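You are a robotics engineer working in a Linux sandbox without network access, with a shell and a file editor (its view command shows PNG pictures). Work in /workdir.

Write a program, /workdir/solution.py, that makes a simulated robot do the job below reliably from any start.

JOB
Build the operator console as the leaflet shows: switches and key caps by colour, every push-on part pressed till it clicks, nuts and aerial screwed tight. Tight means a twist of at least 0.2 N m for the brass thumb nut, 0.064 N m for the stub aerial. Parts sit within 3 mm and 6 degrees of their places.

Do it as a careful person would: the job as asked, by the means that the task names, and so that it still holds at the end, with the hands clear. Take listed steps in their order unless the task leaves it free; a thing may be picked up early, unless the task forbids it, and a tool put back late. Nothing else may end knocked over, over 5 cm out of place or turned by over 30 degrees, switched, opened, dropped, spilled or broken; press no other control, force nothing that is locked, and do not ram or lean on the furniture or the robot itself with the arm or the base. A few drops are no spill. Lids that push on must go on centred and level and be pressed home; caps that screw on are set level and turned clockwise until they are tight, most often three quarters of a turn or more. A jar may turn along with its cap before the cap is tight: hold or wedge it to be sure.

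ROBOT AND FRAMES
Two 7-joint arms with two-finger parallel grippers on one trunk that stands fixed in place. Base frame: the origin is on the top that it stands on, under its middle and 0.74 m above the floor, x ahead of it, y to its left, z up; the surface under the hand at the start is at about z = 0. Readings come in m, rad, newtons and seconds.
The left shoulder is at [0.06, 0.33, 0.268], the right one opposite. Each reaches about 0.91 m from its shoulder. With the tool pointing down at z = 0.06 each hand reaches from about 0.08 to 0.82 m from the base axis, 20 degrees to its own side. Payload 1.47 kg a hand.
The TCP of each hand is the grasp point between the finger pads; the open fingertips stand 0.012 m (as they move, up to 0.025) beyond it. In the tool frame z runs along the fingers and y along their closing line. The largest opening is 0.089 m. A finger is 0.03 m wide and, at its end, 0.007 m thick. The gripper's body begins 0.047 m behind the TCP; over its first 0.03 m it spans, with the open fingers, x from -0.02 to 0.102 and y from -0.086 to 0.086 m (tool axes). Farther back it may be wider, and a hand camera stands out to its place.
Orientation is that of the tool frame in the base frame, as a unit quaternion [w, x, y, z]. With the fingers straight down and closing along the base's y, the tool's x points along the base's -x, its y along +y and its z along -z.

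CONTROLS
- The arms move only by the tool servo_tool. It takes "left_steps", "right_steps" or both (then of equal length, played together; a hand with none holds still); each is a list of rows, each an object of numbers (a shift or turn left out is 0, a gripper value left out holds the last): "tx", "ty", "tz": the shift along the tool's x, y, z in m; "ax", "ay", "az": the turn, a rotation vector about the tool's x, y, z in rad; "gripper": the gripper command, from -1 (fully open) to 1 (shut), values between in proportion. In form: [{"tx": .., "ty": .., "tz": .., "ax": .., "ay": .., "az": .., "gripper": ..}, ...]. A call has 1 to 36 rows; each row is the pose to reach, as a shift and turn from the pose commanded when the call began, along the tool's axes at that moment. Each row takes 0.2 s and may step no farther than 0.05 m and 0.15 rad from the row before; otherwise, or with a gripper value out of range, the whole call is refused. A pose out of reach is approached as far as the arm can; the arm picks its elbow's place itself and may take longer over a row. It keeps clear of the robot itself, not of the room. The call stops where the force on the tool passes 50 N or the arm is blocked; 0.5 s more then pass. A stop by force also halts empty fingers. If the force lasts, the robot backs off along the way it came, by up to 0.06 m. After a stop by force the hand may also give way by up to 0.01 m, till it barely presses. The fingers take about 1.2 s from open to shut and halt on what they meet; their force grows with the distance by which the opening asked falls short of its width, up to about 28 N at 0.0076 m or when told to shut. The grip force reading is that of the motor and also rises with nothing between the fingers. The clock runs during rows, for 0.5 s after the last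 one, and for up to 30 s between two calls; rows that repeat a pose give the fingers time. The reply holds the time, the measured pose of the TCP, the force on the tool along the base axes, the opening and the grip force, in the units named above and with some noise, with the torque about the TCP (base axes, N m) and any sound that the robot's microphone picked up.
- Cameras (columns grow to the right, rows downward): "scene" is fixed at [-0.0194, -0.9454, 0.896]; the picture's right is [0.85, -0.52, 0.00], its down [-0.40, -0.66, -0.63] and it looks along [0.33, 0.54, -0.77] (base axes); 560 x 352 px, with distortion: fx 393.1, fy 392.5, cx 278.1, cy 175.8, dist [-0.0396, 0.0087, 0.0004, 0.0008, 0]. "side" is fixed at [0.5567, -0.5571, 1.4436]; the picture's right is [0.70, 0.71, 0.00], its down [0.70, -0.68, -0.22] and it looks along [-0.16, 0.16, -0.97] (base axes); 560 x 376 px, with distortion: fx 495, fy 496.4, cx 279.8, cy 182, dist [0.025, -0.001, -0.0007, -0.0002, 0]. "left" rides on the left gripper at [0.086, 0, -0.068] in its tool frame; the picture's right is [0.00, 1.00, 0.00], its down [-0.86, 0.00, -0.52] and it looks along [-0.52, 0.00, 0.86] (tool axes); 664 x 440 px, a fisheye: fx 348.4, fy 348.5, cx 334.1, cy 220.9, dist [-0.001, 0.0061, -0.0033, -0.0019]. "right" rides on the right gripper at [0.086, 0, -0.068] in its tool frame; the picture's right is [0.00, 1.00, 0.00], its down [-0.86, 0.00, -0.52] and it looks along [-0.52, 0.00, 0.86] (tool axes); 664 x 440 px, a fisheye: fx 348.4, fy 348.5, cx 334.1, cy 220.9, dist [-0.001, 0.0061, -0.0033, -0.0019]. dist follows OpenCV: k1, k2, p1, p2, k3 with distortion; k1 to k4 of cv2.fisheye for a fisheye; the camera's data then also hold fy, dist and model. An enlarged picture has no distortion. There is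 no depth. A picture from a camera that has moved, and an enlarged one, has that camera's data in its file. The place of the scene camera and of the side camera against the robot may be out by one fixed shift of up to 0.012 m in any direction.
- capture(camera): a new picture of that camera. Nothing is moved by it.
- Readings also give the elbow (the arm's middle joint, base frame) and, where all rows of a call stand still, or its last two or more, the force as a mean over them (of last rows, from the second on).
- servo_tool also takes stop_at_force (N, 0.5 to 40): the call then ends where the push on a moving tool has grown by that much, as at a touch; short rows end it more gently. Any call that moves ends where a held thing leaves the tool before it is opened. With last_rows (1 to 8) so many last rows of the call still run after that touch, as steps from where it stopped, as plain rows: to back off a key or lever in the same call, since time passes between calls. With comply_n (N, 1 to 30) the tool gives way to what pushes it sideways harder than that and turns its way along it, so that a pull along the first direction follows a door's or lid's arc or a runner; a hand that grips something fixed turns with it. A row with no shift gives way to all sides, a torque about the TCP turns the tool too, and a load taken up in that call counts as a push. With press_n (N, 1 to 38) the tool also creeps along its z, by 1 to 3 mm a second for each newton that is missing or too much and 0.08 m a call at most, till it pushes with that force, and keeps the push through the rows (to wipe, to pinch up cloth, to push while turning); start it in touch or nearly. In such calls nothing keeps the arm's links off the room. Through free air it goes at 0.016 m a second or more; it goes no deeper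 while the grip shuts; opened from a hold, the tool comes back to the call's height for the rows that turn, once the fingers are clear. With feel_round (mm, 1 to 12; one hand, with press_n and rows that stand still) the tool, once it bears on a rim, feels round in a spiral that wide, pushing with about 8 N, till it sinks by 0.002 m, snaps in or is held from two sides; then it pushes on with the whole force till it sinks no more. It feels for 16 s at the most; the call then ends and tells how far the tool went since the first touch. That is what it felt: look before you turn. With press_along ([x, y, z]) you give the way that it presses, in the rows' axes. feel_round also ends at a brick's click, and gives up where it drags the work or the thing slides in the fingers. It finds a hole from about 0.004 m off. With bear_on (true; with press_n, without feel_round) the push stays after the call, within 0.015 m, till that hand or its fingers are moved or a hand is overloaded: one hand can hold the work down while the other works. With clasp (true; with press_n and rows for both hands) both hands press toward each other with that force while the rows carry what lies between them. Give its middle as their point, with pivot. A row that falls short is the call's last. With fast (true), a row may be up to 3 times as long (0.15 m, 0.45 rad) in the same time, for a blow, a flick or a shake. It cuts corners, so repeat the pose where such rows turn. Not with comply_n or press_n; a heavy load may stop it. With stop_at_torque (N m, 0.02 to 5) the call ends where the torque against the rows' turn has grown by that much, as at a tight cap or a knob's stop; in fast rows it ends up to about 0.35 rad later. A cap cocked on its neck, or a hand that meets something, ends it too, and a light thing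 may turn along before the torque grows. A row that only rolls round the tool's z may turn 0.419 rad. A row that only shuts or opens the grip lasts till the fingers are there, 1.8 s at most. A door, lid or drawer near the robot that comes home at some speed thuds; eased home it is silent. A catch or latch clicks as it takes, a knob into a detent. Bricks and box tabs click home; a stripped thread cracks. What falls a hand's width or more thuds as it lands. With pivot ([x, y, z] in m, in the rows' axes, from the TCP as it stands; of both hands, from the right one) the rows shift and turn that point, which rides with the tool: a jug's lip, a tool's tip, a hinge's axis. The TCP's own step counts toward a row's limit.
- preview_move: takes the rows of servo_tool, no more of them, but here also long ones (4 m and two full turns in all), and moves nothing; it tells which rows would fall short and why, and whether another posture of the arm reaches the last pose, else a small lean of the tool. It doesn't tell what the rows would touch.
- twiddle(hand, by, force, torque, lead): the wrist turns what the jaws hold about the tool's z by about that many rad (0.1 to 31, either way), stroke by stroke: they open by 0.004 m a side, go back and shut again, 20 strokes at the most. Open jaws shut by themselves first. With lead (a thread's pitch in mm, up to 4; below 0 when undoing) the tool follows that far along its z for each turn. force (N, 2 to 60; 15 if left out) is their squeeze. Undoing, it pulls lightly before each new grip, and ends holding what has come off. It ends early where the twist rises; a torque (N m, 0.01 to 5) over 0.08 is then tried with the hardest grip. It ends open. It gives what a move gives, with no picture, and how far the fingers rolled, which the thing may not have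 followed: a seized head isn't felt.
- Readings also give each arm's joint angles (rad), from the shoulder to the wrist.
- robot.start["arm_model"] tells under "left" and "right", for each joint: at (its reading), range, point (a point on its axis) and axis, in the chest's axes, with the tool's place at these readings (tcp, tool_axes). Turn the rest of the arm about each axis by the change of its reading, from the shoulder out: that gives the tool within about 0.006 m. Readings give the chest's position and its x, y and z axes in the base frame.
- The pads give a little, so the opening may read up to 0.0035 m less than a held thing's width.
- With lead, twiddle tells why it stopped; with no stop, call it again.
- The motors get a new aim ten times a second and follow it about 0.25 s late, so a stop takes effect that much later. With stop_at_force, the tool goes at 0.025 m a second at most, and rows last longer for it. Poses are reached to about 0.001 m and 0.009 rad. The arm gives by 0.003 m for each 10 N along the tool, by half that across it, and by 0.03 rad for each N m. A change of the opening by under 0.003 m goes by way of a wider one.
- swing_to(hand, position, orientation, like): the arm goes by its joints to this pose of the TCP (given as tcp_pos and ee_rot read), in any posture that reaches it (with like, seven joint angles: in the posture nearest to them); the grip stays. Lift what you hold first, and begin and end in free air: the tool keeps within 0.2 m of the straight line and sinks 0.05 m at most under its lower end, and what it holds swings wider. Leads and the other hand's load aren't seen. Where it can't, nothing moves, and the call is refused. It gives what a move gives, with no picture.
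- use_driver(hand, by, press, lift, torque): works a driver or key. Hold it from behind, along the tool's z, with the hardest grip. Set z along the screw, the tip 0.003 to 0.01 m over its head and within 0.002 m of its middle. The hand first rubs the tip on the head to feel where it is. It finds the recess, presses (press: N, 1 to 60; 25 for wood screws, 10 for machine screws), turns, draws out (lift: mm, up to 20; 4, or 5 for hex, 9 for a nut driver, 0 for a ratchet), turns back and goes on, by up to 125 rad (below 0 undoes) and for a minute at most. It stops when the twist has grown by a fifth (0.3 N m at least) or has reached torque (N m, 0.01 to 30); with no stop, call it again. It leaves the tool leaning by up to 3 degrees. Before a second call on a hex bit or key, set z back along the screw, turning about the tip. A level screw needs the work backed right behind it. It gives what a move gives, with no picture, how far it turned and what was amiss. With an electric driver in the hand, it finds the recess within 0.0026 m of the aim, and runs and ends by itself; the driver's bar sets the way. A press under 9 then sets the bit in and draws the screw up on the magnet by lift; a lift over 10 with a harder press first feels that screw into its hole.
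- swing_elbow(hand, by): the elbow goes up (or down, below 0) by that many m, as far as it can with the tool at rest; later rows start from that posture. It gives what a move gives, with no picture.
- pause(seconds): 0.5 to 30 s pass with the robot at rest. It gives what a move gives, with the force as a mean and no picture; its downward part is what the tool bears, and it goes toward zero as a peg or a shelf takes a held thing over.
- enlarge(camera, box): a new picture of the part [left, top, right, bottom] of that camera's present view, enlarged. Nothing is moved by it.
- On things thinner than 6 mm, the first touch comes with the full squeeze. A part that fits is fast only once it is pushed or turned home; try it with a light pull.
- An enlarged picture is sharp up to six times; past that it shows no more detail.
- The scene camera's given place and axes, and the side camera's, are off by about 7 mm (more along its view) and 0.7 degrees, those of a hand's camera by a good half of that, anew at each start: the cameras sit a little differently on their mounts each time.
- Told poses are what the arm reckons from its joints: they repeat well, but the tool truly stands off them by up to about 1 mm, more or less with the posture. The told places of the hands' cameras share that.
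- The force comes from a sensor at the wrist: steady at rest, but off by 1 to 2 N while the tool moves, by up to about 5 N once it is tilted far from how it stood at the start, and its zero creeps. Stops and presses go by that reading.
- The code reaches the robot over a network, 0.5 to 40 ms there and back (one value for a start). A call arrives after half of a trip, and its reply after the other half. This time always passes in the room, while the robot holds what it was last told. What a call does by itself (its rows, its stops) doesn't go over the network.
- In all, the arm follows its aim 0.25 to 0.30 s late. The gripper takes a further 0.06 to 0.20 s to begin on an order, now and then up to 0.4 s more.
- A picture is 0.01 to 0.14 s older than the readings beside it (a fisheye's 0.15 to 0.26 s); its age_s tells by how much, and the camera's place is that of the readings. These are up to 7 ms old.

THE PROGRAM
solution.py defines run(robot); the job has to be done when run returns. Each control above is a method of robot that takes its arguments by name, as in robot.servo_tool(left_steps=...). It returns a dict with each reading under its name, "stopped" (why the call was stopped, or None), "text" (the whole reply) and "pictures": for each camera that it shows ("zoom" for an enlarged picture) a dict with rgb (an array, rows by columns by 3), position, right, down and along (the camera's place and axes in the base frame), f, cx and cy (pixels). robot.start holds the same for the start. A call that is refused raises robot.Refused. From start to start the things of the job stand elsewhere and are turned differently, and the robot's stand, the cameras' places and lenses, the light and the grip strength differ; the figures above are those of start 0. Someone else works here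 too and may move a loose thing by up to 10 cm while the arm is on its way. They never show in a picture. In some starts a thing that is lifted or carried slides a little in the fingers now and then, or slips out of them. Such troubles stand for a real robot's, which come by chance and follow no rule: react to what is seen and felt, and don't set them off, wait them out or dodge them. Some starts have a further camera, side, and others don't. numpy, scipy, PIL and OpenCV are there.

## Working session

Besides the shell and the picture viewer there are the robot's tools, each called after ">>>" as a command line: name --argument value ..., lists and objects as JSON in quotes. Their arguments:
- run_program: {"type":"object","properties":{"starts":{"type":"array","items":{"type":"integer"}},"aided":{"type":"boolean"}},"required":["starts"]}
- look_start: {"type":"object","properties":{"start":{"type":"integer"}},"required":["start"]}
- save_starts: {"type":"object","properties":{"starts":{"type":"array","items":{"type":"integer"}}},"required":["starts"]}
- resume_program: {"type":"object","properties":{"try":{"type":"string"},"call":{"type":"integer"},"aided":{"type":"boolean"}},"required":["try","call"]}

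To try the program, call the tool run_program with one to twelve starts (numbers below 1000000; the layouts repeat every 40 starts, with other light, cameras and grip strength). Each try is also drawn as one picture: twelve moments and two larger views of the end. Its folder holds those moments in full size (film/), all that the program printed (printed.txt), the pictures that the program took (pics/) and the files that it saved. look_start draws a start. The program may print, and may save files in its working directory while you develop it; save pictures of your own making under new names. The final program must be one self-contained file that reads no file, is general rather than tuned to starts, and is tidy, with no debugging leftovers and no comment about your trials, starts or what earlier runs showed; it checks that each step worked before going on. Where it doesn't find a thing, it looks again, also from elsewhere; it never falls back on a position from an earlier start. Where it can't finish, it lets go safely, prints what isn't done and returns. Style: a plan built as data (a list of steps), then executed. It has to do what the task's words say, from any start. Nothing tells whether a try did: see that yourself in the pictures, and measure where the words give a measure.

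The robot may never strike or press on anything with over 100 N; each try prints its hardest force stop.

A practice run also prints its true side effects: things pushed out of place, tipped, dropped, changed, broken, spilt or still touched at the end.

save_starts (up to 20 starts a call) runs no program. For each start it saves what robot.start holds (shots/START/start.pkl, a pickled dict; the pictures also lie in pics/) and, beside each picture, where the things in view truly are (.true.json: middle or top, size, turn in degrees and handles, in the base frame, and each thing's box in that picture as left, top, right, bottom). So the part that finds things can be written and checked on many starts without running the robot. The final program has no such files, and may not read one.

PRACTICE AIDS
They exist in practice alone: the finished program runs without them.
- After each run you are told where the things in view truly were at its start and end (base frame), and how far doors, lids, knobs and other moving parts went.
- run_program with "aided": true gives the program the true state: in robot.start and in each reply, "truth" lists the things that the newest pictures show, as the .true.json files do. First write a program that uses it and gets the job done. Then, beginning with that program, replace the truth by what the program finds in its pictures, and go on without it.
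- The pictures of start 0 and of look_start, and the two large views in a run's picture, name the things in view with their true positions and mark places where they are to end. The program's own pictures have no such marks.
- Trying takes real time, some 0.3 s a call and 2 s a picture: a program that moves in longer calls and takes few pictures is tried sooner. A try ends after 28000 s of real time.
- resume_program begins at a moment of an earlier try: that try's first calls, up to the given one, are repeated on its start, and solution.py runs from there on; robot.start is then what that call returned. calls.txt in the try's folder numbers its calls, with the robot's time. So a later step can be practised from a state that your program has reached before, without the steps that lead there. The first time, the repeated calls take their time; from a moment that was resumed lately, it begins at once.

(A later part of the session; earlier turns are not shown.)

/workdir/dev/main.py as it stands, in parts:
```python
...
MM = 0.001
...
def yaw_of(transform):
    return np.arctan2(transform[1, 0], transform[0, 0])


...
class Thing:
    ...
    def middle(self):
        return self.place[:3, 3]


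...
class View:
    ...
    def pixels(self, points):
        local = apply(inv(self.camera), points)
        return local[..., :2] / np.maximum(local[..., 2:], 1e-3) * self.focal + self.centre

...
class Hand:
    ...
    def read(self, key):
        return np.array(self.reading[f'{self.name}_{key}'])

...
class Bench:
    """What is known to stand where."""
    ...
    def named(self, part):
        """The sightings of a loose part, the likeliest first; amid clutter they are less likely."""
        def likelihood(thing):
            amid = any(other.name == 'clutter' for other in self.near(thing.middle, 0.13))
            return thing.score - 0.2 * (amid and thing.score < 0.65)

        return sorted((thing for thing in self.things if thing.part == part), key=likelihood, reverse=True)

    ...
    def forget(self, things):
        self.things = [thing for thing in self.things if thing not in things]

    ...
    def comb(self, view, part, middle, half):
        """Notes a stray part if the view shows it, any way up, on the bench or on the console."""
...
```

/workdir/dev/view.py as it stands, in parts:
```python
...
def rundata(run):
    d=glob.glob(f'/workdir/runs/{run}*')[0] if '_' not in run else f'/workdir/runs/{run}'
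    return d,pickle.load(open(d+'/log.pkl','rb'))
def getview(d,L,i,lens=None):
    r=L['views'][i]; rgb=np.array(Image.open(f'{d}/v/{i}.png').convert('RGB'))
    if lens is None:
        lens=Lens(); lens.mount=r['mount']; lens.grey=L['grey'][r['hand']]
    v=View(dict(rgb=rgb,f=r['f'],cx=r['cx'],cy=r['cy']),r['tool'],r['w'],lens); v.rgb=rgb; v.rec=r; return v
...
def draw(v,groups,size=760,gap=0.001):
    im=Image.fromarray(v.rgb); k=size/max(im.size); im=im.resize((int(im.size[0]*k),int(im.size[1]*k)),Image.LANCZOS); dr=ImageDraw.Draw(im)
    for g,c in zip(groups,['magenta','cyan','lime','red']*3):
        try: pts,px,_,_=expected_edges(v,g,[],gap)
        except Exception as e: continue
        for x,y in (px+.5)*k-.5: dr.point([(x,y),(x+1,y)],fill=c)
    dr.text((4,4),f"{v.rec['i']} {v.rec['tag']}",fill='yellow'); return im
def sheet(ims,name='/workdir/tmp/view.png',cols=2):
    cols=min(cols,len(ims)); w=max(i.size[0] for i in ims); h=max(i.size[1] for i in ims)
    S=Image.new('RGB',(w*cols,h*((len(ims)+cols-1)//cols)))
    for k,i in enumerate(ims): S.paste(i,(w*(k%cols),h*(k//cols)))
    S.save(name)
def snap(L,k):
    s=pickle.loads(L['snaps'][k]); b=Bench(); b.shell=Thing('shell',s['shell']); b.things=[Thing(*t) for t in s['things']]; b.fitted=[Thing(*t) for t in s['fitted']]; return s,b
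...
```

```bash
cd /workdir; for s in 0 3 12; do echo "== $s"; grep -v "] survey\|] mount\|] held\|] observe" runs/017_start$s/log.txt | sed 's/, /,/g' | cut -c1-200 | head -48; done
```

```text
== 0
[20/38] elbow right [-0.8,0.9] [-0.4,0.3] [0.4,0.1,-0.1] 
[47/94] elbow left [-0.8,0.9] [-0.4,0.2] [0.0,0.1,-0.5] 
[56/130] preview left hand would fall short: row 7,8,9 (row 7: the arm would meet the robot's body; short by 0.005 m and 0.454 rad; another posture of the arm reaches the last pose)
[56/133] preview left hand would fall short: row 7,8,9 (row 7: the arm would meet the robot's body; short by 0.005 m and 0.401 rad; another posture of the arm reaches the last pose)
[56/136] preview left hand would fall short: row 7,8,9 (row 7: the arm would meet the robot's body; short by 0.006 m and 0.541 rad; another posture of the arm reaches the last pose)
[56/136] no way left [0.228,-0.012,0.119,-0.305,0.0]
[78/165] elbow left [-0.4,0.6] [-0.4,0.4] [0.0,0.2,-0.3] 
[86/178] elbow left [-1.3,-0.7] [-0.6,-0.3] [0.1,-0.1,-0.1] 
[90/184] elbow right [-0.6,0.9] [-0.5,0.5] [-0.2,-0.5,0.5] 
[95/192] elbow right [-0.9,0.5] [-0.8,0.3] [-0.1,0.1,0.0] 
[100/201] elbow right [-0.6,-0.5] [-0.6,-0.3] [-0.2,0.0,0.0] 
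[105/212] elbow right [-0.8,-1.0] [-0.6,-0.4] [-0.3,0.7,0.1] 
[128/291] EXC motor thing,choices(thing))
                                   ~~~~~~~^^^^^^^
  File "solution.py",line 1783,in choices
    if t.name != t.part: t.place = place @ pose(0,0,0,np.pi)
                 ^^^^^^
  File "solution.py",line 284,in part
    return self.name.split(maxsplit=1)[1] if self.kind.tipped else self.name
           ~~~~~~~~~~~~~~~~~~~~~~~~~~~^^^
IndexError: list index out of range

[157/319] elbow right [0.2,-0.4] [0.2,-0.4] [0.2,0.3,0.2] 
[158/323] measured red cap(0.393,-0.627,0;0.65) moved [0.5,0.3] v20
[170/338] picked right w 0.02 gf 28.40 [0.4,-0.63,0.09,-3.14,-0.04] q [-0.3,0.2,-0.4,2.2,0.1,0.8,-0.8]
[174/347] elbow right [0.4,-0.6] [0.3,-0.4] [0.5,0.5,0.1] 
[182/362] set down lying red cap(0.240,-0.735,0;1.00)
[186/367] elbow right [-0.2,0.4] [-0.2,0.4] [0.1,-0.2,0.1] 
[189/372] study lying red cap -> red cap(0.240,-0.732,-0;0.22) lying red cap(0.239,-0.732,178;0.89) upturned red cap(0.238,-0.732,0;0.25) v21
[192/376] elbow right [-0.6,0.4] [-0.6,0.3] [-0.2,-0.5,-0.9] 
[193/380] far lying red cap(0.239,-0.732,178;0.89) v22
[200/391] elbow right [0.1,0.5] [0.1,0.5] [0.0,0.0,0.0] 
[201/395] measured lying red cap(0.239,-0.732,178;0.69) moved [0.6,-0.2] v23
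[213/412] picked right w 0.0196 gf 27.90 [0.23,-0.73,0.09,-0.03,-0.18] q [-1.8,0.1,0.6,2.4,0.2,0.6,1.7]
[213/415] preview right hand would fall short: row 8,9,10 (row 8: joint 7 at its end (1 is at the shoulder); short by 0.0 m and 0.559 rad; another posture of the arm reaches the last pose)
[213/417] preview right hand would fall short: row 8,10 (row 8: joint 7 at its end (1 is at the shoulder); short by 0.002 m and 3.735 rad; another posture of the arm reaches the last pose)
[213/419] preview right hand would fall short: row 7,8,9,10 (row 7: joint 7 at its end (1 is at the shoulder); short by 0.003 m and 0.855 rad; another posture of the arm reaches the last pose)
[213/419] no way right [0.228,-0.746,0.093,-2.386,1.08]
[213/422] preview right hand would fall short: row 8,9,10 (row 8: joint 7 at its end (1 is at the shoulder); short by 0.0 m and 0.628 rad; another posture of the arm reaches the last pose)
[213/425] preview right hand would fall short: row 8,9,10,11 (row 8: joint 7 at its end (1 is at the shoulder); short by 0.001 m and 0.925 rad; another posture of the arm reaches the last pose)
[213/427] preview right hand would fall short: row 7,8,9,10 (row 7: joint 7 at its end (1 is at the shoulder); short by 0.001 m and 0.908 rad; another posture of the arm reaches the last pose)
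[213/427] no way right [0.258,-0.746,0.093,-2.386,1.08]
[213/430] preview right hand would fall short: row 8,9,10 (row 8: joint 7 at its end (1 is at the shoulder); short by 0.002 m and 0.489 rad; another posture of the arm reaches the last pose)
[213/433] preview right hand would fall short: row 8,9,10 (row 8: joint 7 at its end (1 is at the shoulder); short by 0.001 m and 0.524 rad; another posture of the arm reaches the last pose)
[213/435] preview right hand would fall short: row 8,9,10 (row 8: joint 7 at its end (1 is at the shoulder); short by 0.002 m and 0.489 rad; another posture of the arm reaches the last pose)
[213/435] no way right [0.198,-0.746,0.093,-2.386,1.08]
[213/438] preview right hand would fall short: row 8,9,10 (row 8: joint 7 at its end (1 is at the shoulder); short by 0.001 m and 0.698 rad; another posture of the arm reaches the last pose)
[213/440] preview right hand would fall short: row 8,9,10 (row 8: joint 7 at its end (1 is at the shoulder); short by 0.001 m and 0.698 rad; another posture of the arm reaches the last pose)
== 3
[19/35] elbow right [-0.8,0.9] [-0.4,0.3] [-0.2,-0.2,0.1] 
[46/91] elbow left [-0.8,0.9] [-0.4,0.3] [0.1,0.0,-0.4] 
[53/125] preview left hand would fall short: row 7,8 (row 7: the arm would meet the robot's body; short by 0.008 m and 0.628 rad; another posture of the arm reaches the last pose)
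[53/128] preview left hand would fall short: row 8,9 (row 8: the arm would meet the robot's body; short by 0.006 m and 0.593 rad; another posture of the arm reaches the last pose)
[53/131] preview left hand would fall short: row 8,9 (row 8: the arm would meet the robot's body; short by 0.006 m and 0.646 rad; another posture of the arm reaches the last pose)
[53/131] no way left [0.352,-0.12,0.119,-0.175,0.0]
[84/175] elbow left [-1.5,-0.6] [-0.6,-0.1] [0.5,0.5,0.3] 
[89/183] elbow right [-0.9,1.3] [-0.3,0.8] [0.3,0.3,0.4] 
[94/192] elbow right [-0.7,0.7] [-0.5,0.2] [0.3,0.2,0.0] 
[99/200] elbow right [-0.3,-0.5] [-0.3,-0.5] [0.0,0.0,0.1] 
[104/209] elbow right [-0.6,-1.2] [-0.4,-0.7] [-0.1,-0.2,0.4] 
[121/242] elbow right [0.1,-0.6] [0.1,-0.6] [-0.2,0.3,0.0] 
[128/251] elbow right [-0.8,-0.6] [-0.6,-0.2] [0.5,0.3,0.0] 
[134/259] elbow left [-0.1,0.7] [-0.1,0.7] [0.1,0.1,0.0] 
[136/283] EXC nut thing,choices(thing))
                                   ~~~~~~~^^^^^^^
  File "solution.py",line 1783,in choices
    if t.name != t.part: t.place = place @ pose(0,0,0,np.pi)
                 ^^^^^^
  File "solution.py",line 284,in part
    return self.name.split(maxsplit=1)[1] if self.kind.tipped else self.name
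           ~~~~~~~~~~~~~~~~~~~~~~~~~~~^^^
IndexError: list index out of range

[165/317] measured blue switch(0.402,-0.468,28;0.72) moved [-0.8,-0.5] v21
[177/335] picked right w 0.0151 gf 21.70 [0.42,-0.46,0.08,-2.65,-0.27] q [-0.4,0.1,0.1,2.4,-0.2,0.9,-0.6]
[189/354] set down lying blue switch(0.480,-0.415,28;1.00)
[193/358] elbow right [-0.3,0.6] [-0.3,0.6] [0.2,0.1,0.0] 
[195/365] study lying blue switch -> blue switch(0.484,-0.413,29;0.24) lying blue switch(0.476,-0.417,29;0.75) upturned blue switch(0.483,-0.413,29;0.66) v22
[198/369] elbow right [-0.7,0.5] [-0.6,0.4] [0.1,0.3,-0.4] 
[199/372] far lying blue switch(0.476,-0.417,29;0.75) v23
[207/382] elbow right [-0.0,1.3] [-0.0,1.3] [0.1,0.0,0.1] 
[208/385] measured lying blue switch(0.477,-0.417,29;0.75) moved [0.3,-0.1] v24
[219/399] picked right w 0.0148 gf 21.80 [0.47,-0.42,0.09,0.5,-0.1] q [-1.6,0.1,1.3,2.5,-0.0,0.6,2.4]
[219/401] preview right hand would fall short: row 8,9,10 (row 8: joint 7 at its end (1 is at the shoulder); short by 0.001 m and 0.838 rad; another posture of the arm reaches the last pose)
[219/403] preview right hand would fall short: row 8,9,10 (row 8: joint 7 at its end (1 is at the shoulder); short by 0.003 m and 0.838 rad; another posture of the arm reaches the last pose)
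[219/405] preview right hand would fall short: row 8,9,10 (row 8: joint 7 at its end (1 is at the shoulder); short by 0.002 m and 0.89 rad; another posture of the arm reaches the last pose)
[219/405] no way right [0.475,-0.432,0.096,-1.858,1.08]
[236/431] set down blue switch(0.480,-0.415,-151;1.00)
[241/436] elbow right [-0.1,0.7] [-0.1,0.7] [-0.1,0.1,0.0] 
[246/441] elbow right [-0.3,1.5] [-0.2,1.5] [0.2,0.1,0.1] 
[248/446] study blue switch -> blue switch(0.471,-0.418,29;0.78) lying blue switch(0.468,-0.412,-61;0.29) upturned blue switch(0.473,-0.418,29;0.33) v25
[251/449] elbow right [-0.5,1.0] [-0.3,0.9] [0.2,-0.8,-0.1] 
[252/452] far blue switch(0.471,-0.418,29;0.78) v26
[252/452] RESULT blue switch blue switch
[252/452] EXC knob thing,choices(thing))
                                   ~~~~~~~^^^^^^^
  File "solution.py",line 1783,in choices
== 12
[18/35] elbow right [-0.8,0.9] [-0.4,0.3] [0.2,-0.4,0.1] 
[45/90] elbow left [-0.8,0.9] [-0.4,0.1] [0.1,0.3,0.5] 
[53/124] preview left hand would fall short: row 7,8 (row 7: the arm would meet the robot's body; short by 0.011 m and 0.768 rad; another posture of the arm reaches the last pose)
[53/127] preview left hand would fall short: row 8,9 (row 8: the arm would meet the robot's body; short by 0.009 m and 0.716 rad; another posture of the arm reaches the last pose)
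[53/130] preview left hand would fall short: row 8,9 (row 8: the arm would meet the robot's body; short by 0.009 m and 0.733 rad; another posture of the arm reaches the last pose)
[53/130] no way left [0.346,-0.216,0.119,-0.266,0.0]
[76/160] elbow left [0.5,-0.4] [0.5,-0.4] [0.1,0.0,-0.1] 
[87/178] elbow left [-1.6,-0.5] [-0.7,-0.4] [0.1,-0.2,-0.2] 
[91/184] elbow right [-0.8,1.1] [-0.4,0.6] [0.0,0.1,0.1] 
[96/193] elbow right [-0.9,0.5] [-0.7,0.2] [0.2,0.0,-0.2] 
[101/203] elbow right [-0.5,-0.6] [-0.5,-0.5] [-0.2,0.1,0.0] 
[107/215] elbow right [-0.8,-1.1] [-0.5,-0.2] [0.6,-0.1,0.2] 
[128/285] EXC battery thing,choices(thing))
                                   ~~~~~~~^^^^^^^
  File "solution.py",line 1783,in choices
    if t.name != t.part: t.place = place @ pose(0,0,0,np.pi)
                 ^^^^^^
  File "solution.py",line 284,in part
    return self.name.split(maxsplit=1)[1] if self.kind.tipped else self.name
           ~~~~~~~~~~~~~~~~~~~~~~~~~~~^^^
IndexError: list index out of range

[128/285] EXC grip thing,choices(thing))
                                   ~~~~~~~^^^^^^^
  File "solution.py",line 1783,in choices
    if t.name != t.part: t.place = place @ pose(0,0,0,np.pi)
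                 ^^^^^^
  File "solution.py",line 284,in part
    return self.name.split(maxsplit=1)[1] if self.kind.tipped else self.name
           ~~~~~~~~~~~~~~~~~~~~~~~~~~~^^^
IndexError: list index out of range

[154/311] measured yellow cap(0.454,-0.563,-0;0.83) moved [0.4,-0.8] v20
[163/322] picked right w 0.02 gf 27.70 [0.46,-0.57,0.09,1.96,-0.04] q [-0.2,0.2,-0.3,2.2,0.1,0.8,0.5]
[177/346] set down lying yellow cap(0.450,-0.574,68;1.00)
[182/351] elbow right [-0.2,0.5] [-0.2,0.5] [0.1,0.0,0.0] 
[185/356] study lying yellow cap -> yellow cap(0.452,-0.577,0;0.19) lying yellow cap(0.452,-0.578,-109;0.87) upturned yellow cap(0.452,-0.578,0;0.22) v21
[188/364] far lying yellow cap(0.452,-0.578,-109;0.87) v22
[194/372] elbow right [0.3,0.7] [0.3,0.7] [-0.1,0.2,0.1] 
[195/377] measured lying yellow cap(0.451,-0.579,71;0.89) moved [-0.5,-0.8] v23
[197/383] preview right hand would fall short: row 7,8 (row 7: joint 7 at its end (1 is at the shoulder); short by 0.0 m and 0.611 rad; another posture of the arm reaches the last pose)
[197/386] preview right hand would fall short: row 7,8 (row 7: joint 7 at its end (1 is at the shoulder); short by 0.001 m and 0.611 rad; another posture of the arm reaches the last pose)
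[197/389] preview right hand would fall short: row 7,8 (row 7: joint 7 at its end (1 is at the shoulder); short by 0.001 m and 0.611 rad; another posture of the arm reaches the last pose)
[197/389] no way right [0.456,-0.566,0.103,-1.901,-0.184]
[197/389] picked NONE
[202/396] elbow right [0.2,0.9] [0.2,0.2] [0.2,0.5,-0.8] 
[204/400] measured lying yellow cap(0.451,-0.578,-110;0.80) moved [0.2,0.8] v24
[215/414] EXC yellow cap y_grasps); B.set_down(hand)
```

```bash
cd /workdir; for s in 4; do echo "== $s"; grep -v "] survey\|] mount\|] held\|] observe" runs/017_start$s/log.txt | sed 's/, /,/g' | cut -c1-250 | head -16; done; echo; grep -v "] survey\|] mount\|] held\|] observe\|elbow" runs/017_start13/log.txt | sed 's/, /,/g' | cut -c1-230 | head -40
```

```text
== 4
[18/33] elbow right [-0.8,0.9] [-0.4,0.2] [-0.1,-0.5,-0.2] 
[47/93] elbow left [-0.8,0.9] [-0.4,0.3] [-0.1,0.4,-0.3] 
[55/126] preview left hand would fall short: row 7,8 (row 7: the arm would meet the robot's body; short by 0.011 m and 0.768 rad; another posture of the arm reaches the last pose)
[55/129] preview left hand would fall short: row 8,9 (row 8: the arm would meet the robot's body; short by 0.009 m and 0.716 rad; another posture of the arm reaches the last pose)
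[55/133] preview left hand would fall short: row 8,9 (row 8: the arm would meet the robot's body; short by 0.009 m and 0.733 rad; another posture of the arm reaches the last pose)
[55/133] no way left [0.347,-0.218,0.119,-0.266,0.0]
[68/144] elbow left [0.3,0.5] [0.3,0.5] [-0.1,0.2,0.1] 
[86/180] Traceback (most recent call last):
  File "solution.py",line 1760,in run
    try: _run(_Spy(robot))
         ~~~~^^^^^^^^^^^^^
  File "solution.py",line 1838,in _run
    k = _which(robot); B = Builder(robot); B.survey()
                                           ~~~~~~~~^^
  File "solution.py",line 1721,in g
    try: r = f(self,*a,**k)

[55/131] preview left hand would fall short: row 7,8 (row 7: the arm would meet the robot's body; short by 0.011 m and 0.768 rad; another posture of the arm reaches the last pose)
[55/135] preview left hand would fall short: row 8,9 (row 8: the arm would meet the robot's body; short by 0.009 m and 0.716 rad; another posture of the arm reaches the last pose)
[55/137] preview left hand would fall short: row 8,9 (row 8: the arm would meet the robot's body; short by 0.009 m and 0.733 rad; another posture of the arm reaches the last pose)
[55/137] no way left [0.36,-0.22,0.119,-0.249,0.0]
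[135/293] ===== board call 118
[162/324] measured board(0.194,-0.474,69;0.96) moved [-0.5,-0.5] v21
[176/344] picked right w 0.02 gf 21.60 [0.17,-0.48,0.1,1.19,-0.5] q [-0.9,-0.5,-0.4,2.9,0.2,1.1,0.6]
[186/363] set down board(0.210,-0.544,68;1.00)
[188/368] preview right hand would fall short: row 8 (row 8: joint 4,7 at its end (1 is at the shoulder); short by 0.016 m and 2.147 rad; another posture of the arm reaches the last pose)
[188/371] preview right hand would fall short: row 8 (row 8: joint 4,7 at its end (1 is at the shoulder); short by 0.017 m and 2.147 rad; another posture of the arm reaches the last pose)
[188/374] preview right hand would fall short: row 8 (row 8: joint 4,7 at its end (1 is at the shoulder); short by 0.02 m and 2.147 rad; another posture of the arm reaches the last pose)
[188/374] no way right [0.328,-0.208,0.118,-1.57,-0.25]
[191/382] measured board(0.209,-0.544,68;0.87) moved [-0.5,0.1] v23
[202/401] picked right w 0.02 gf 22.00 [0.19,-0.54,0.1,1.19,-0.25] q [-0.9,-0.4,-0.3,2.8,0.1,0.9,0.8]
[202/404] preview right hand would fall short: row 8,9 (row 8: the arm would meet the robot's body; short by 0.013 m and 1.658 rad; another posture of the arm reaches the last pose)
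[202/407] preview right hand would fall short: row 8,9 (row 8: the arm would meet the robot's body; short by 0.011 m and 1.641 rad; another posture of the arm reaches the last pose)
[202/410] preview right hand would fall short: row 8,9 (row 8: the arm would meet the robot's body; short by 0.014 m and 1.641 rad; another posture of the arm reaches the last pose)
[202/410] no way right [0.328,-0.209,0.097,-1.57,-0.25]
[202/410] MISHAP the seat of the board cannot be reached
[211/424] set down board(0.210,-0.544,68;1.00)
[213/429] preview right hand would fall short: row 8 (row 8: the arm would meet the robot's body; short by 0.012 m and 1.518 rad; another posture of the arm reaches the last pose)
[213/432] preview right hand would fall short: row 8 (row 8: the arm would meet the robot's body; short by 0.011 m and 1.449 rad; another posture of the arm reaches the last pose)
[213/435] preview right hand would fall short: row 8 (row 8: the arm would meet the robot's body; short by 0.01 m and 1.431 rad; another posture of the arm reaches the last pose)
[213/435] no way right [0.328,-0.208,0.118,-1.57,-0.25]
[216/440] measured board(0.211,-0.544,68;0.87) moved [0.7,0.3] v25
[229/458] picked right w 0.02 gf 21.20 [0.19,-0.54,0.1,1.19,-0.25] q [-0.9,-0.4,-0.3,2.8,0.1,0.9,0.8]
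[229/461] preview right hand would fall short: row 8,9 (row 8: the arm would meet the robot's body; short by 0.013 m and 1.641 rad; another posture of the arm reaches the last pose)
[229/463] preview right hand would fall short: row 8,9 (row 8: the arm would meet the robot's body; short by 0.013 m and 1.641 rad; another posture of the arm reaches the last pose)
[229/466] preview right hand would fall short: row 8,9 (row 8: the arm would meet the robot's body; short by 0.008 m and 1.623 rad; another posture of the arm reaches the last pose)
[229/466] no way right [0.328,-0.208,0.098,-1.571,-0.25]
[229/466] MISHAP the seat of the board cannot be reached
[238/479] set down board(0.210,-0.544,68;1.00)
[240/483] preview right hand would fall short: row 8 (row 8: the arm would meet the robot's body; short by 0.012 m and 1.518 rad; another posture of the arm reaches the last pose)
[240/485] preview right hand would fall short: row 8 (row 8: the arm would meet the robot's body; short by 0.011 m and 1.518 rad; another posture of the arm reaches the last pose)
[240/487] preview right hand would fall short: row 8 (row 8: the arm would meet the robot's body; short by 0.013 m and 1.431 rad; another posture of the arm reaches the last pose)
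[240/487] no way right [0.328,-0.208,0.118,-1.57,-0.25]
[244/492] measured board(0.211,-0.545,68;0.86) moved [0.7,-0.4] v27
[255/510] !! servo_tool stopped in row 5 (right hand): the held thing left the tool; the commanded pose is now the measured one []
[257/512] MISHAP the board is no longer where it was
[263/523] fallen board(0.209,-0.547,69;0.81)[-0.  0. -0.] board(0.209,-0.547,69;0.81)[-0.    -0.013 -0.017] board(0.209,-0.547,69;0.78)[-0.    -0.01  -0.016] v29
```

```bash
cd /workdir/dev; cat > t_v.py <<'E'
from view import *
# t_v.py run:id[:half] ...   crops around the looked-at point
ims=[]
for a in sys.argv[1:]:
    r,i,*h=a.split(':'); d,L=rundata(r); v=getview(d,L,int(i)); im=Image.fromarray(v.rgb)
    if h:
        c=v.pixels(v.rec['point']+[0,0,0.01]); s=float(h[0])*MM*v.focal/norm(v.eye-v.rec['point']); im=im.crop((c[0]-s,c[1]-s,c[0]+s,c[1]+s))
    n=len(sys.argv)-1; size=760 if n<=4 else 520 if n<=9 else 390
    im=im.resize((size,size),Image.LANCZOS); ImageDraw.Draw(im).text((4,4),a+' '+v.rec['tag'],fill='yellow'); ims.append(im)
sheet(ims,cols=2 if n<=4 else 3 if n<=9 else 4)
E
python3 t_v.py 017_start0:21:30 017_start0:23:30 017_start12:21:30 017_start12:23:30 017_start12:24:30 017_start3:22:30 017_start3:24:30 017_start3:25:30; grep -h "drop" ../runs/017_start13/log.txt ../runs/017_start15/log.txt | cut -c1-90; grep "study\|RESULT\|EXC\|MISHAP" ../runs/017_start{0,12}/log.txt | cut -c1-220
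```

```text
[343/629] dropped encoder [0.305, -0.135, -0.0] pitch 0
[349/636] drop encoder v37
[355/642] drop encoder v38
[387/668] dropped joystick [0.3, -0.29, -0.0] pitch 0.90
[397/685] drop joystick v41
[404/691] drop joystick v42
[426/718] dropped green switch [0.33, -0.195, -0.0] pitch 0
[432/726] drop green switch v45
[438/735] drop green switch v46
[461/764] dropped red switch [0.29, -0.245, -0.0] pitch 0
[469/775] drop red switch v49
[472/780] drop red switch v50
[493/807] dropped yellow switch [0.285, -0.18, -0.0] pitch 0.50
[499/814] drop yellow switch v53
[505/821] drop yellow switch v54
[529/849] dropped blue switch [0.345, -0.31, -0.0] pitch 0
[535/856] drop blue switch v57
[541/863] drop blue switch v58
[565/891] dropped green cap [0.345, -0.25, -0.0] pitch 0.90
[572/898] drop green cap v61
[578/904] drop green cap v62
[207/400] dropped nut [0.305, -0.235, -0.0] pitch 0
[212/407] drop nut v27
[218/415] drop nut v28
[243/450] dropped yellow cap [0.3, -0.39, -0.0] pitch 0
[248/457] drop yellow cap v31
[253/466] drop yellow cap v32
[281/501] dropped knob [0.33, -0.295, -0.0] pitch 0.90
[287/508] drop knob v35
[292/515] drop knob v36
[316/543] dropped grip [0.29, -0.345, -0.0] pitch 0
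[321/548] drop grip v39
[327/554] drop grip v40
[350/582] dropped aerial [0.285, -0.28, -0.0] pitch 0
[355/588] drop aerial v43
[361/594] drop aerial v44
[385/616] dropped blue cap [0.345, -0.41, -0.0] pitch 0.90
[392/624] drop blue cap v47
[397/630] drop blue cap v48
[423/657] dropped nut [0.345, -0.35, -0.0] pitch 0.50
[428/663] drop nut v51
[435/673] drop nut v52
../runs/017_start0/log.txt:[128/291] EXC motor thing, choices(thing))
../runs/017_start0/log.txt:[189/372] study lying red cap -> red cap(0.240,-0.732,-0;0.22) lying red cap(0.239,-0.732,178;0.89) upturned red cap(0.238,-0.732,0;0.25) v21
../runs/017_start0/log.txt:[232/472] study upturned red cap -> red cap(0.182,-0.706,0;0.77) lying red cap(0.181,-0.706,90;0.20) upturned red cap(0.182,-0.706,-0;0.58) v24
../runs/017_start0/log.txt:[237/478] RESULT red cap red cap
../runs/017_start0/log.txt:[237/478] EXC aerial thing, choices(thing))
../runs/017_start0/log.txt:[237/478] EXC joystick thing, choices(thing))
../runs/017_start12/log.txt:[128/285] EXC battery thing, choices(thing))
../runs/017_start12/log.txt:[128/285] EXC grip thing, choices(thing))
../runs/017_start12/log.txt:[185/356] study lying yellow cap -> yellow cap(0.452,-0.577,0;0.19) lying yellow cap(0.452,-0.578,-109;0.87) upturned yellow cap(0.452,-0.578,0;0.22) v21
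../runs/017_start12/log.txt:[215/414] EXC yellow cap y_grasps); B.set_down(hand)
../runs/017_start12/log.txt:[253/471] study lying green switch -> green switch(0.301,-0.450,-4;0.23) lying green switch(0.300,-0.459,86;0.83) upturned green switch(0.301,-0.451,-4;0.67) v26
../runs/017_start12/log.txt:[305/534] study green switch -> green switch(0.300,-0.462,-4;0.79) lying green switch(0.347,-0.506,33;0.21) upturned green switch(0.299,-0.463,-4;0.37) v29
../runs/017_start12/log.txt:[310/539] RESULT green switch green switch
```

View /workdir/tmp/view.png

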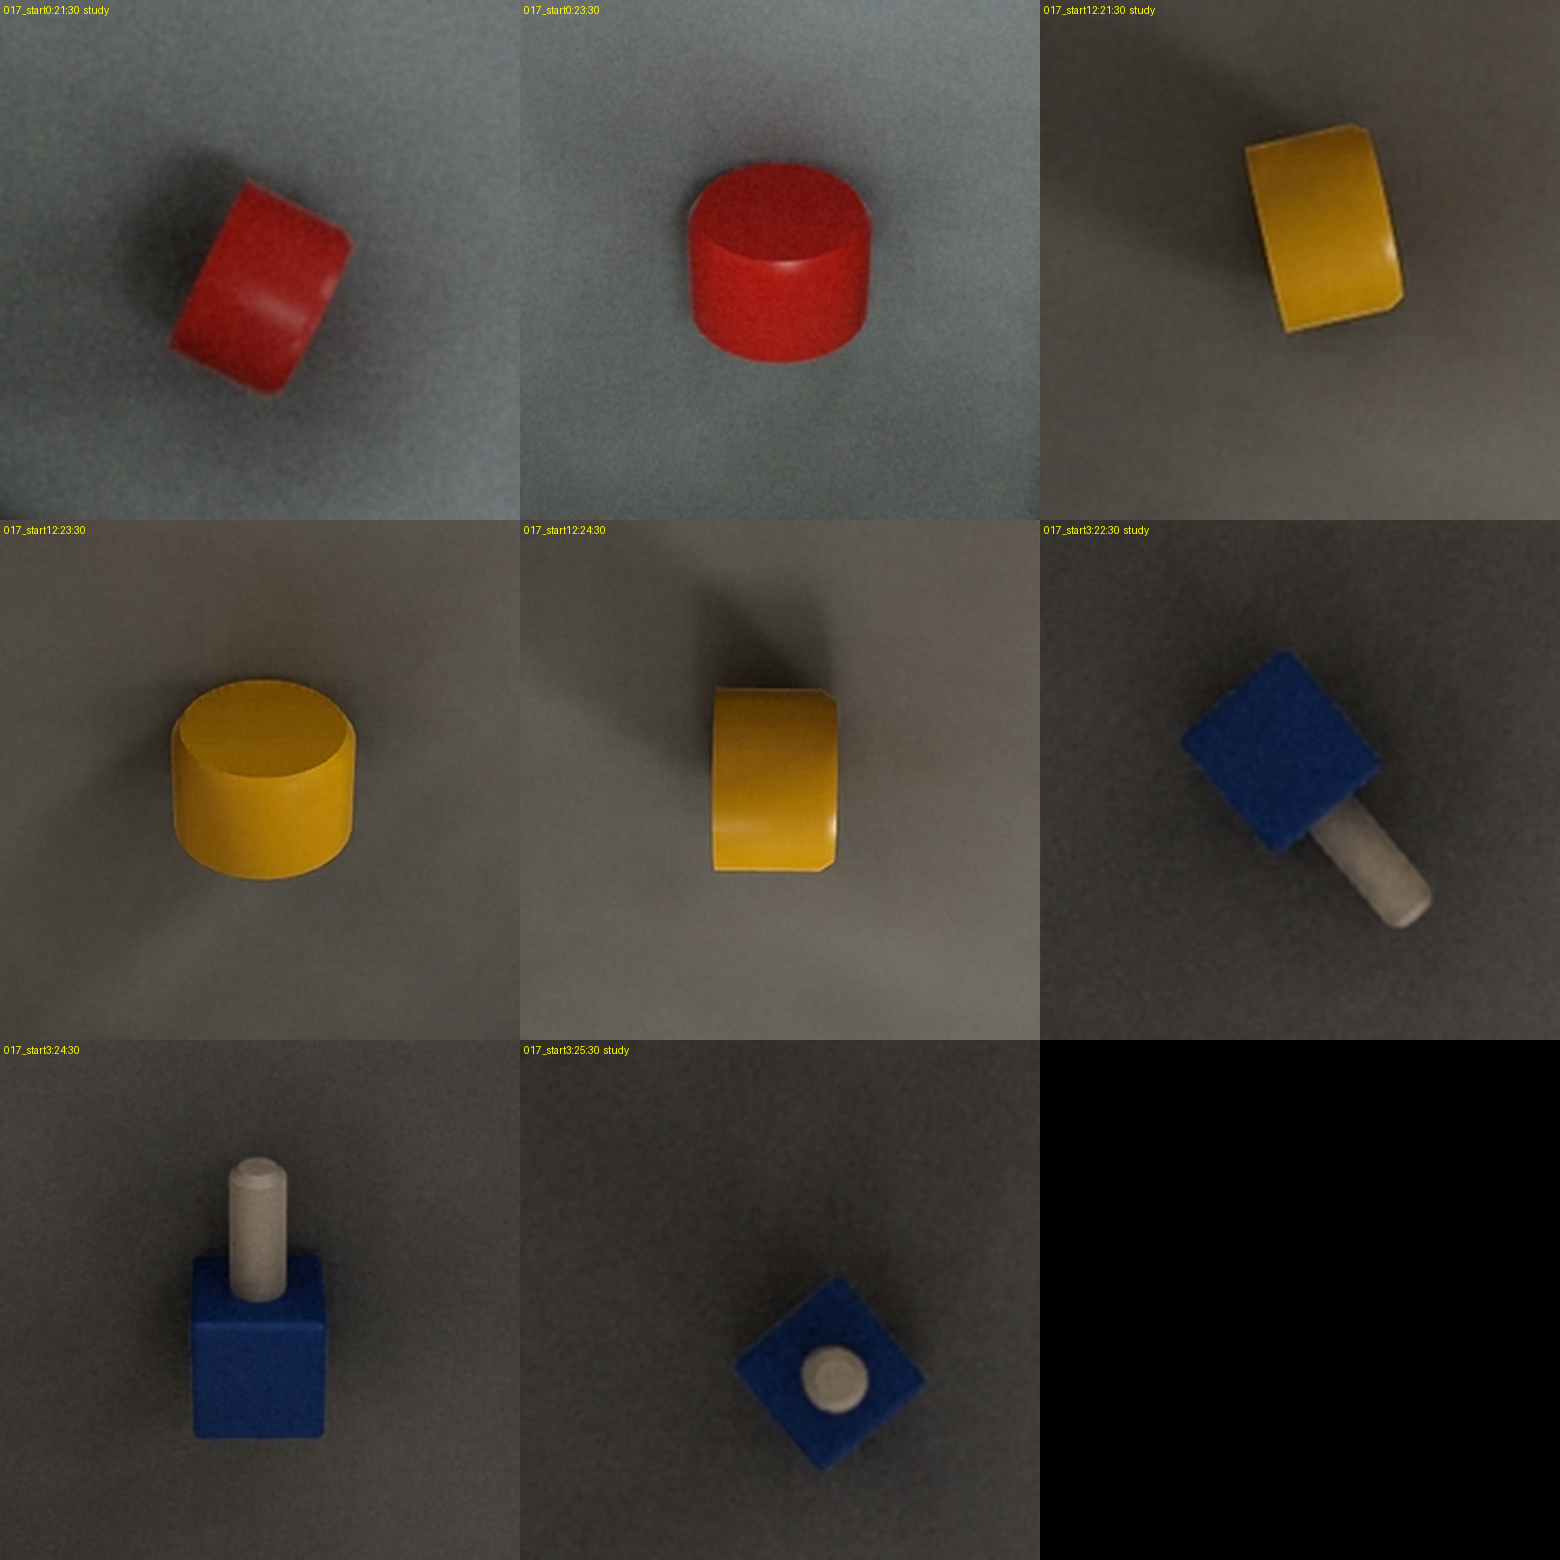

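```bash
cd /workdir/dev; python3 t_v.py 017_start13:61 017_start13:62 017_start15:51 017_start15:52
```

```text
(no output)
```

View /workdir/tmp/view.png

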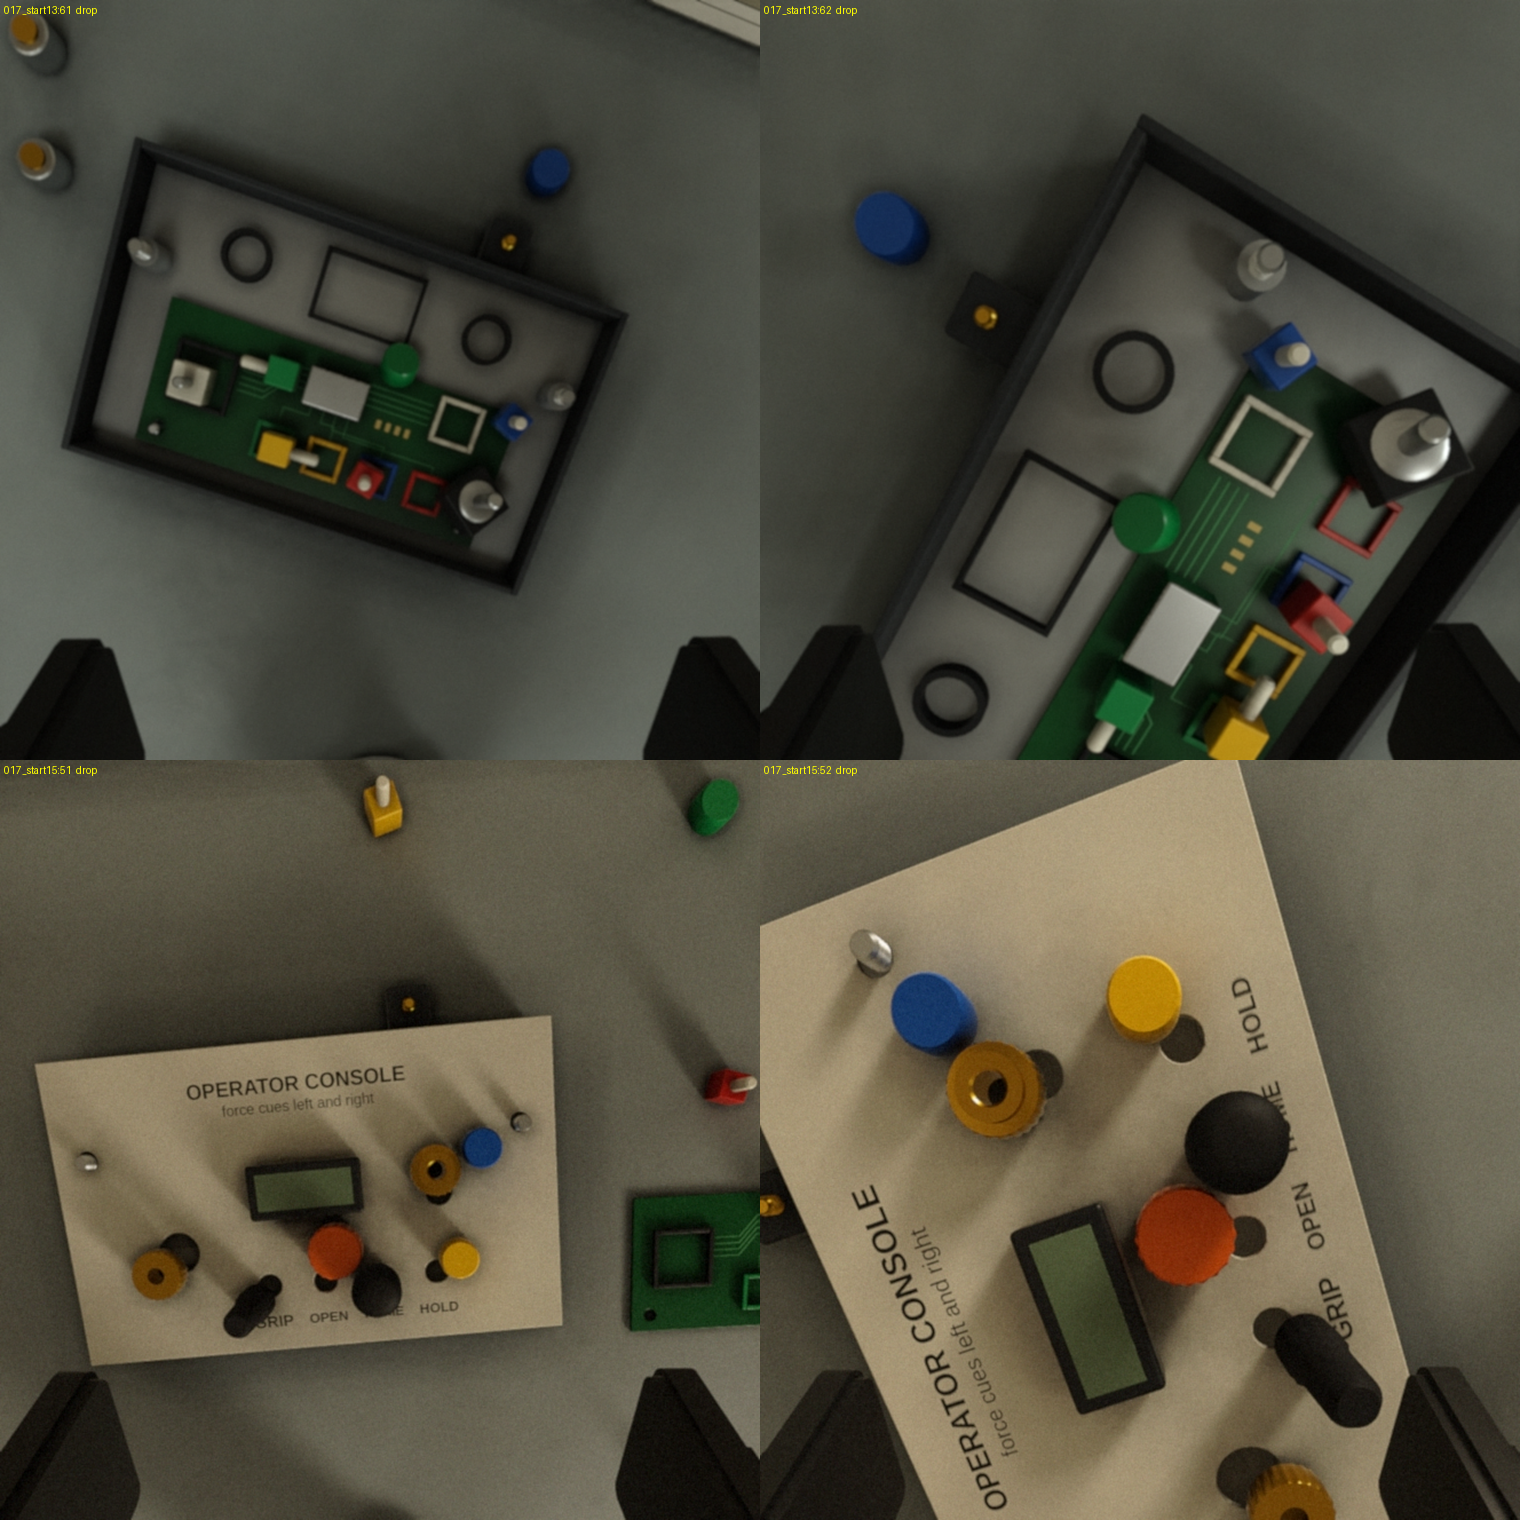

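```bash
cd /workdir/dev; cat > t_comb.py <<'E'
from view import *
import time
main.trace=lambda *a,**k: OUT.append(a[1:])
main._d=lambda t: f'{t.name}({t.middle[0]:.3f},{t.middle[1]:.3f},z{t.middle[2]*1000:.0f},{np.degrees(yaw_of(t.place)):.0f};{t.score:.2f})'
def world(v):
    s,th,fi=v.rec['world']; b=Bench(); b.shell=Thing('shell',s); b.things=[Thing(*t) for t in th]; b.fitted=[Thing(*t) for t in fi]; return b
CASES={'017_start13':[(37,'encoder',(.31,-.14)),(41,'joystick',(.3,-.306)),(45,'green switch',(.33,-.177)),(49,'red switch',(.292,-.25)),(53,'yellow switch',(.291,-.201)),(57,'blue switch',(.345,-.309)),(61,'green cap',(.354,-.242))],
'017_start15':[(27,'nut',(.305,-.234)),(31,'yellow cap',(.299,-.39)),(35,'knob',(.309,-.326)),(39,'grip',(.29,-.346)),(43,'aerial',(.285,-.28)),(47,'blue cap',(.355,-.405)),(51,'nut',(.346,-.381))],
'016_start7':[(30,'motor',(.41,.225)),(31,'motor',(.41,.225)),(40,'motor',(.41,.225))]}
if os.path.exists('cases.py'): exec(open('cases.py').read())
if __name__=='__main__':
  ims=[]
  for r in sys.argv[1:]:
    d,L=rundata(r); extra=[]
    for i,part,xy in CASES[r]:
        v=getview(d,L,i)
        if 'world' in v.rec: b=world(v)
        else: s,b=snap(L,1); b.forget(b.named('motor'))
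        b.things+=extra; OUT=[]; t=time.time(); n=len(b.named(part)); b.comb(v,part,v.rec['point'],0.15)
        new=[x for x in b.named(part) if x.stray and x not in extra]
        print(r,i,'OK ' if new and norm(new[0].middle[:2]-xy)<.012 else 'BAD',*OUT[0][:4],f'{time.time()-t:.1f}s',flush=True)
        if new and r!='016_start7': extra+=new
        if new:
            im=draw(v,[[new[0].body]],v.rgb.shape[0]*2,0.001); c=v.pixels(new[0].middle+[0,0,.01])*2; ims.append(im.crop((c[0]-130,c[1]-130,c[0]+130,c[1]+130)))
  sheet(ims,f'/workdir/tmp/comb{len(sys.argv)}.png',cols=6)
E
(OMP_NUM_THREADS=1 timeout 500 python3 t_comb.py 017_start13 > ../tmp/c1.txt 2>&1 & sleep 1; OMP_NUM_THREADS=1 timeout 500 python3 t_comb.py 017_start15 016_start7 > ../tmp/c2.txt 2>&1; wait); cat ../tmp/c1.txt ../tmp/c2.txt
```

```text
017_start13 37 OK  upturned encoder(0.308,-0.139,z13,1;0.90) encoder(0.310,-0.139,z13,0;0.61) encoder(0.310,-0.139,z13,0;0.61) lying encoder(0.309,-0.146,z13,91;0.25) 10.1s
017_start13 41 BAD lying joystick(0.428,-0.133,z-0,176;0.07) lying joystick(0.254,-0.266,z0,13;0.05) lying joystick(0.271,-0.329,z-0,180;0.05) lying joystick(0.271,-0.329,z-0,180;0.05) 11.1s
017_start13 45 OK  upturned green switch(0.329,-0.183,z13,0;0.53) lying green switch(0.348,-0.155,z13,-180;0.04) lying green switch(0.348,-0.155,z13,-180;0.04) upturned green switch(0.340,-0.155,z13,1;0.01) 8.7s
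017_start13 49 OK  upturned red switch(0.289,-0.243,z13,77;0.59) red switch(0.291,-0.243,z13,77;0.53) lying red switch(0.284,-0.241,z13,-19;0.20) lying red switch(0.297,-0.247,z13,152;0.13) 8.5s
017_start13 53 OK  upturned yellow switch(0.289,-0.191,z13,1;0.67) upturned yellow switch(0.289,-0.191,z13,1;0.67) upturned yellow switch(0.289,-0.191,z13,1;0.67) upturned yellow switch(0.289,-0.191,z13,1;0.67) 7.8s
017_start13 57 OK  blue switch(0.345,-0.309,z13,67;0.70) upturned blue switch(0.345,-0.308,z13,69;0.67) lying blue switch(0.342,-0.315,z9,69;0.46) lying blue switch(0.342,-0.316,z9,70;0.46) 8.9s
017_start13 61 OK  green cap(0.355,-0.242,z9,0;0.55) green cap(0.355,-0.242,z9,0;0.55) upturned green cap(0.352,-0.242,z9,-0;0.45) upturned green cap(0.352,-0.242,z9,0;0.45) 7.8s
017_start15 27 OK  nut(0.306,-0.234,z34,-0;0.80) nut(0.306,-0.234,z34,-0;0.80) nut(0.306,-0.234,z34,-0;0.80) nut(0.306,-0.234,z34,-0;0.80) 8.8s
017_start15 31 OK  upturned yellow cap(0.299,-0.389,z34,-0;0.80) upturned yellow cap(0.299,-0.389,z34,-0;0.80) yellow cap(0.300,-0.389,z34,-0;0.57) yellow cap(0.300,-0.389,z34,-0;0.57) 7.4s
017_start15 35 BAD lying knob(0.336,-0.330,z48,-161;0.62) lying knob(0.336,-0.330,z48,-161;0.62) lying knob(0.336,-0.330,z48,-161;0.62) upturned knob(0.337,-0.330,z48,-0;0.20) 8.3s
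017_start15 39 OK  upturned grip(0.289,-0.345,z34,0;0.87) upturned grip(0.289,-0.345,z34,-0;0.87) upturned grip(0.289,-0.345,z34,-0;0.87) upturned grip(0.289,-0.345,z34,-0;0.87) 9.7s
017_start15 43 OK  aerial(0.284,-0.280,z34,0;0.74) aerial(0.284,-0.280,z34,0;0.74) upturned aerial(0.285,-0.278,z34,0;0.42) upturned aerial(0.285,-0.278,z34,0;0.42) 11.3s
017_start15 47 OK  upturned blue cap(0.354,-0.405,z34,0;0.81) upturned blue cap(0.354,-0.405,z34,-0;0.81) blue cap(0.355,-0.405,z34,0;0.78) blue cap(0.355,-0.405,z34,-0;0.78) 8.1s
017_start15 51 OK  nut(0.346,-0.381,z34,0;0.75) nut(0.346,-0.381,z34,0;0.75) upturned nut(0.346,-0.381,z34,-0;0.67) upturned nut(0.346,-0.381,z34,-0;0.67) 8.4s
016_start7 30 OK  lying motor(0.411,0.233,z0,-8;0.36) lying motor(0.411,0.233,z0,-8;0.36) upturned motor(0.412,0.233,z-0,0;0.26) upturned motor(0.409,0.233,z0,-0;0.23) 8.1s
016_start7 31 OK  lying motor(0.416,0.234,z0,171;0.33) upturned motor(0.414,0.233,z0,-0;0.18) upturned motor(0.434,0.031,z22,-0;0.16) upturned motor(0.434,0.031,z22,-0;0.16) 7.3s
016_start7 40 OK  lying motor(0.411,0.237,z0,0;0.52) lying motor(0.411,0.237,z0,0;0.52) upturned motor(0.413,0.236,z0,-0;0.40) upturned motor(0.413,0.236,z0,-0;0.40) 7.5s
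```

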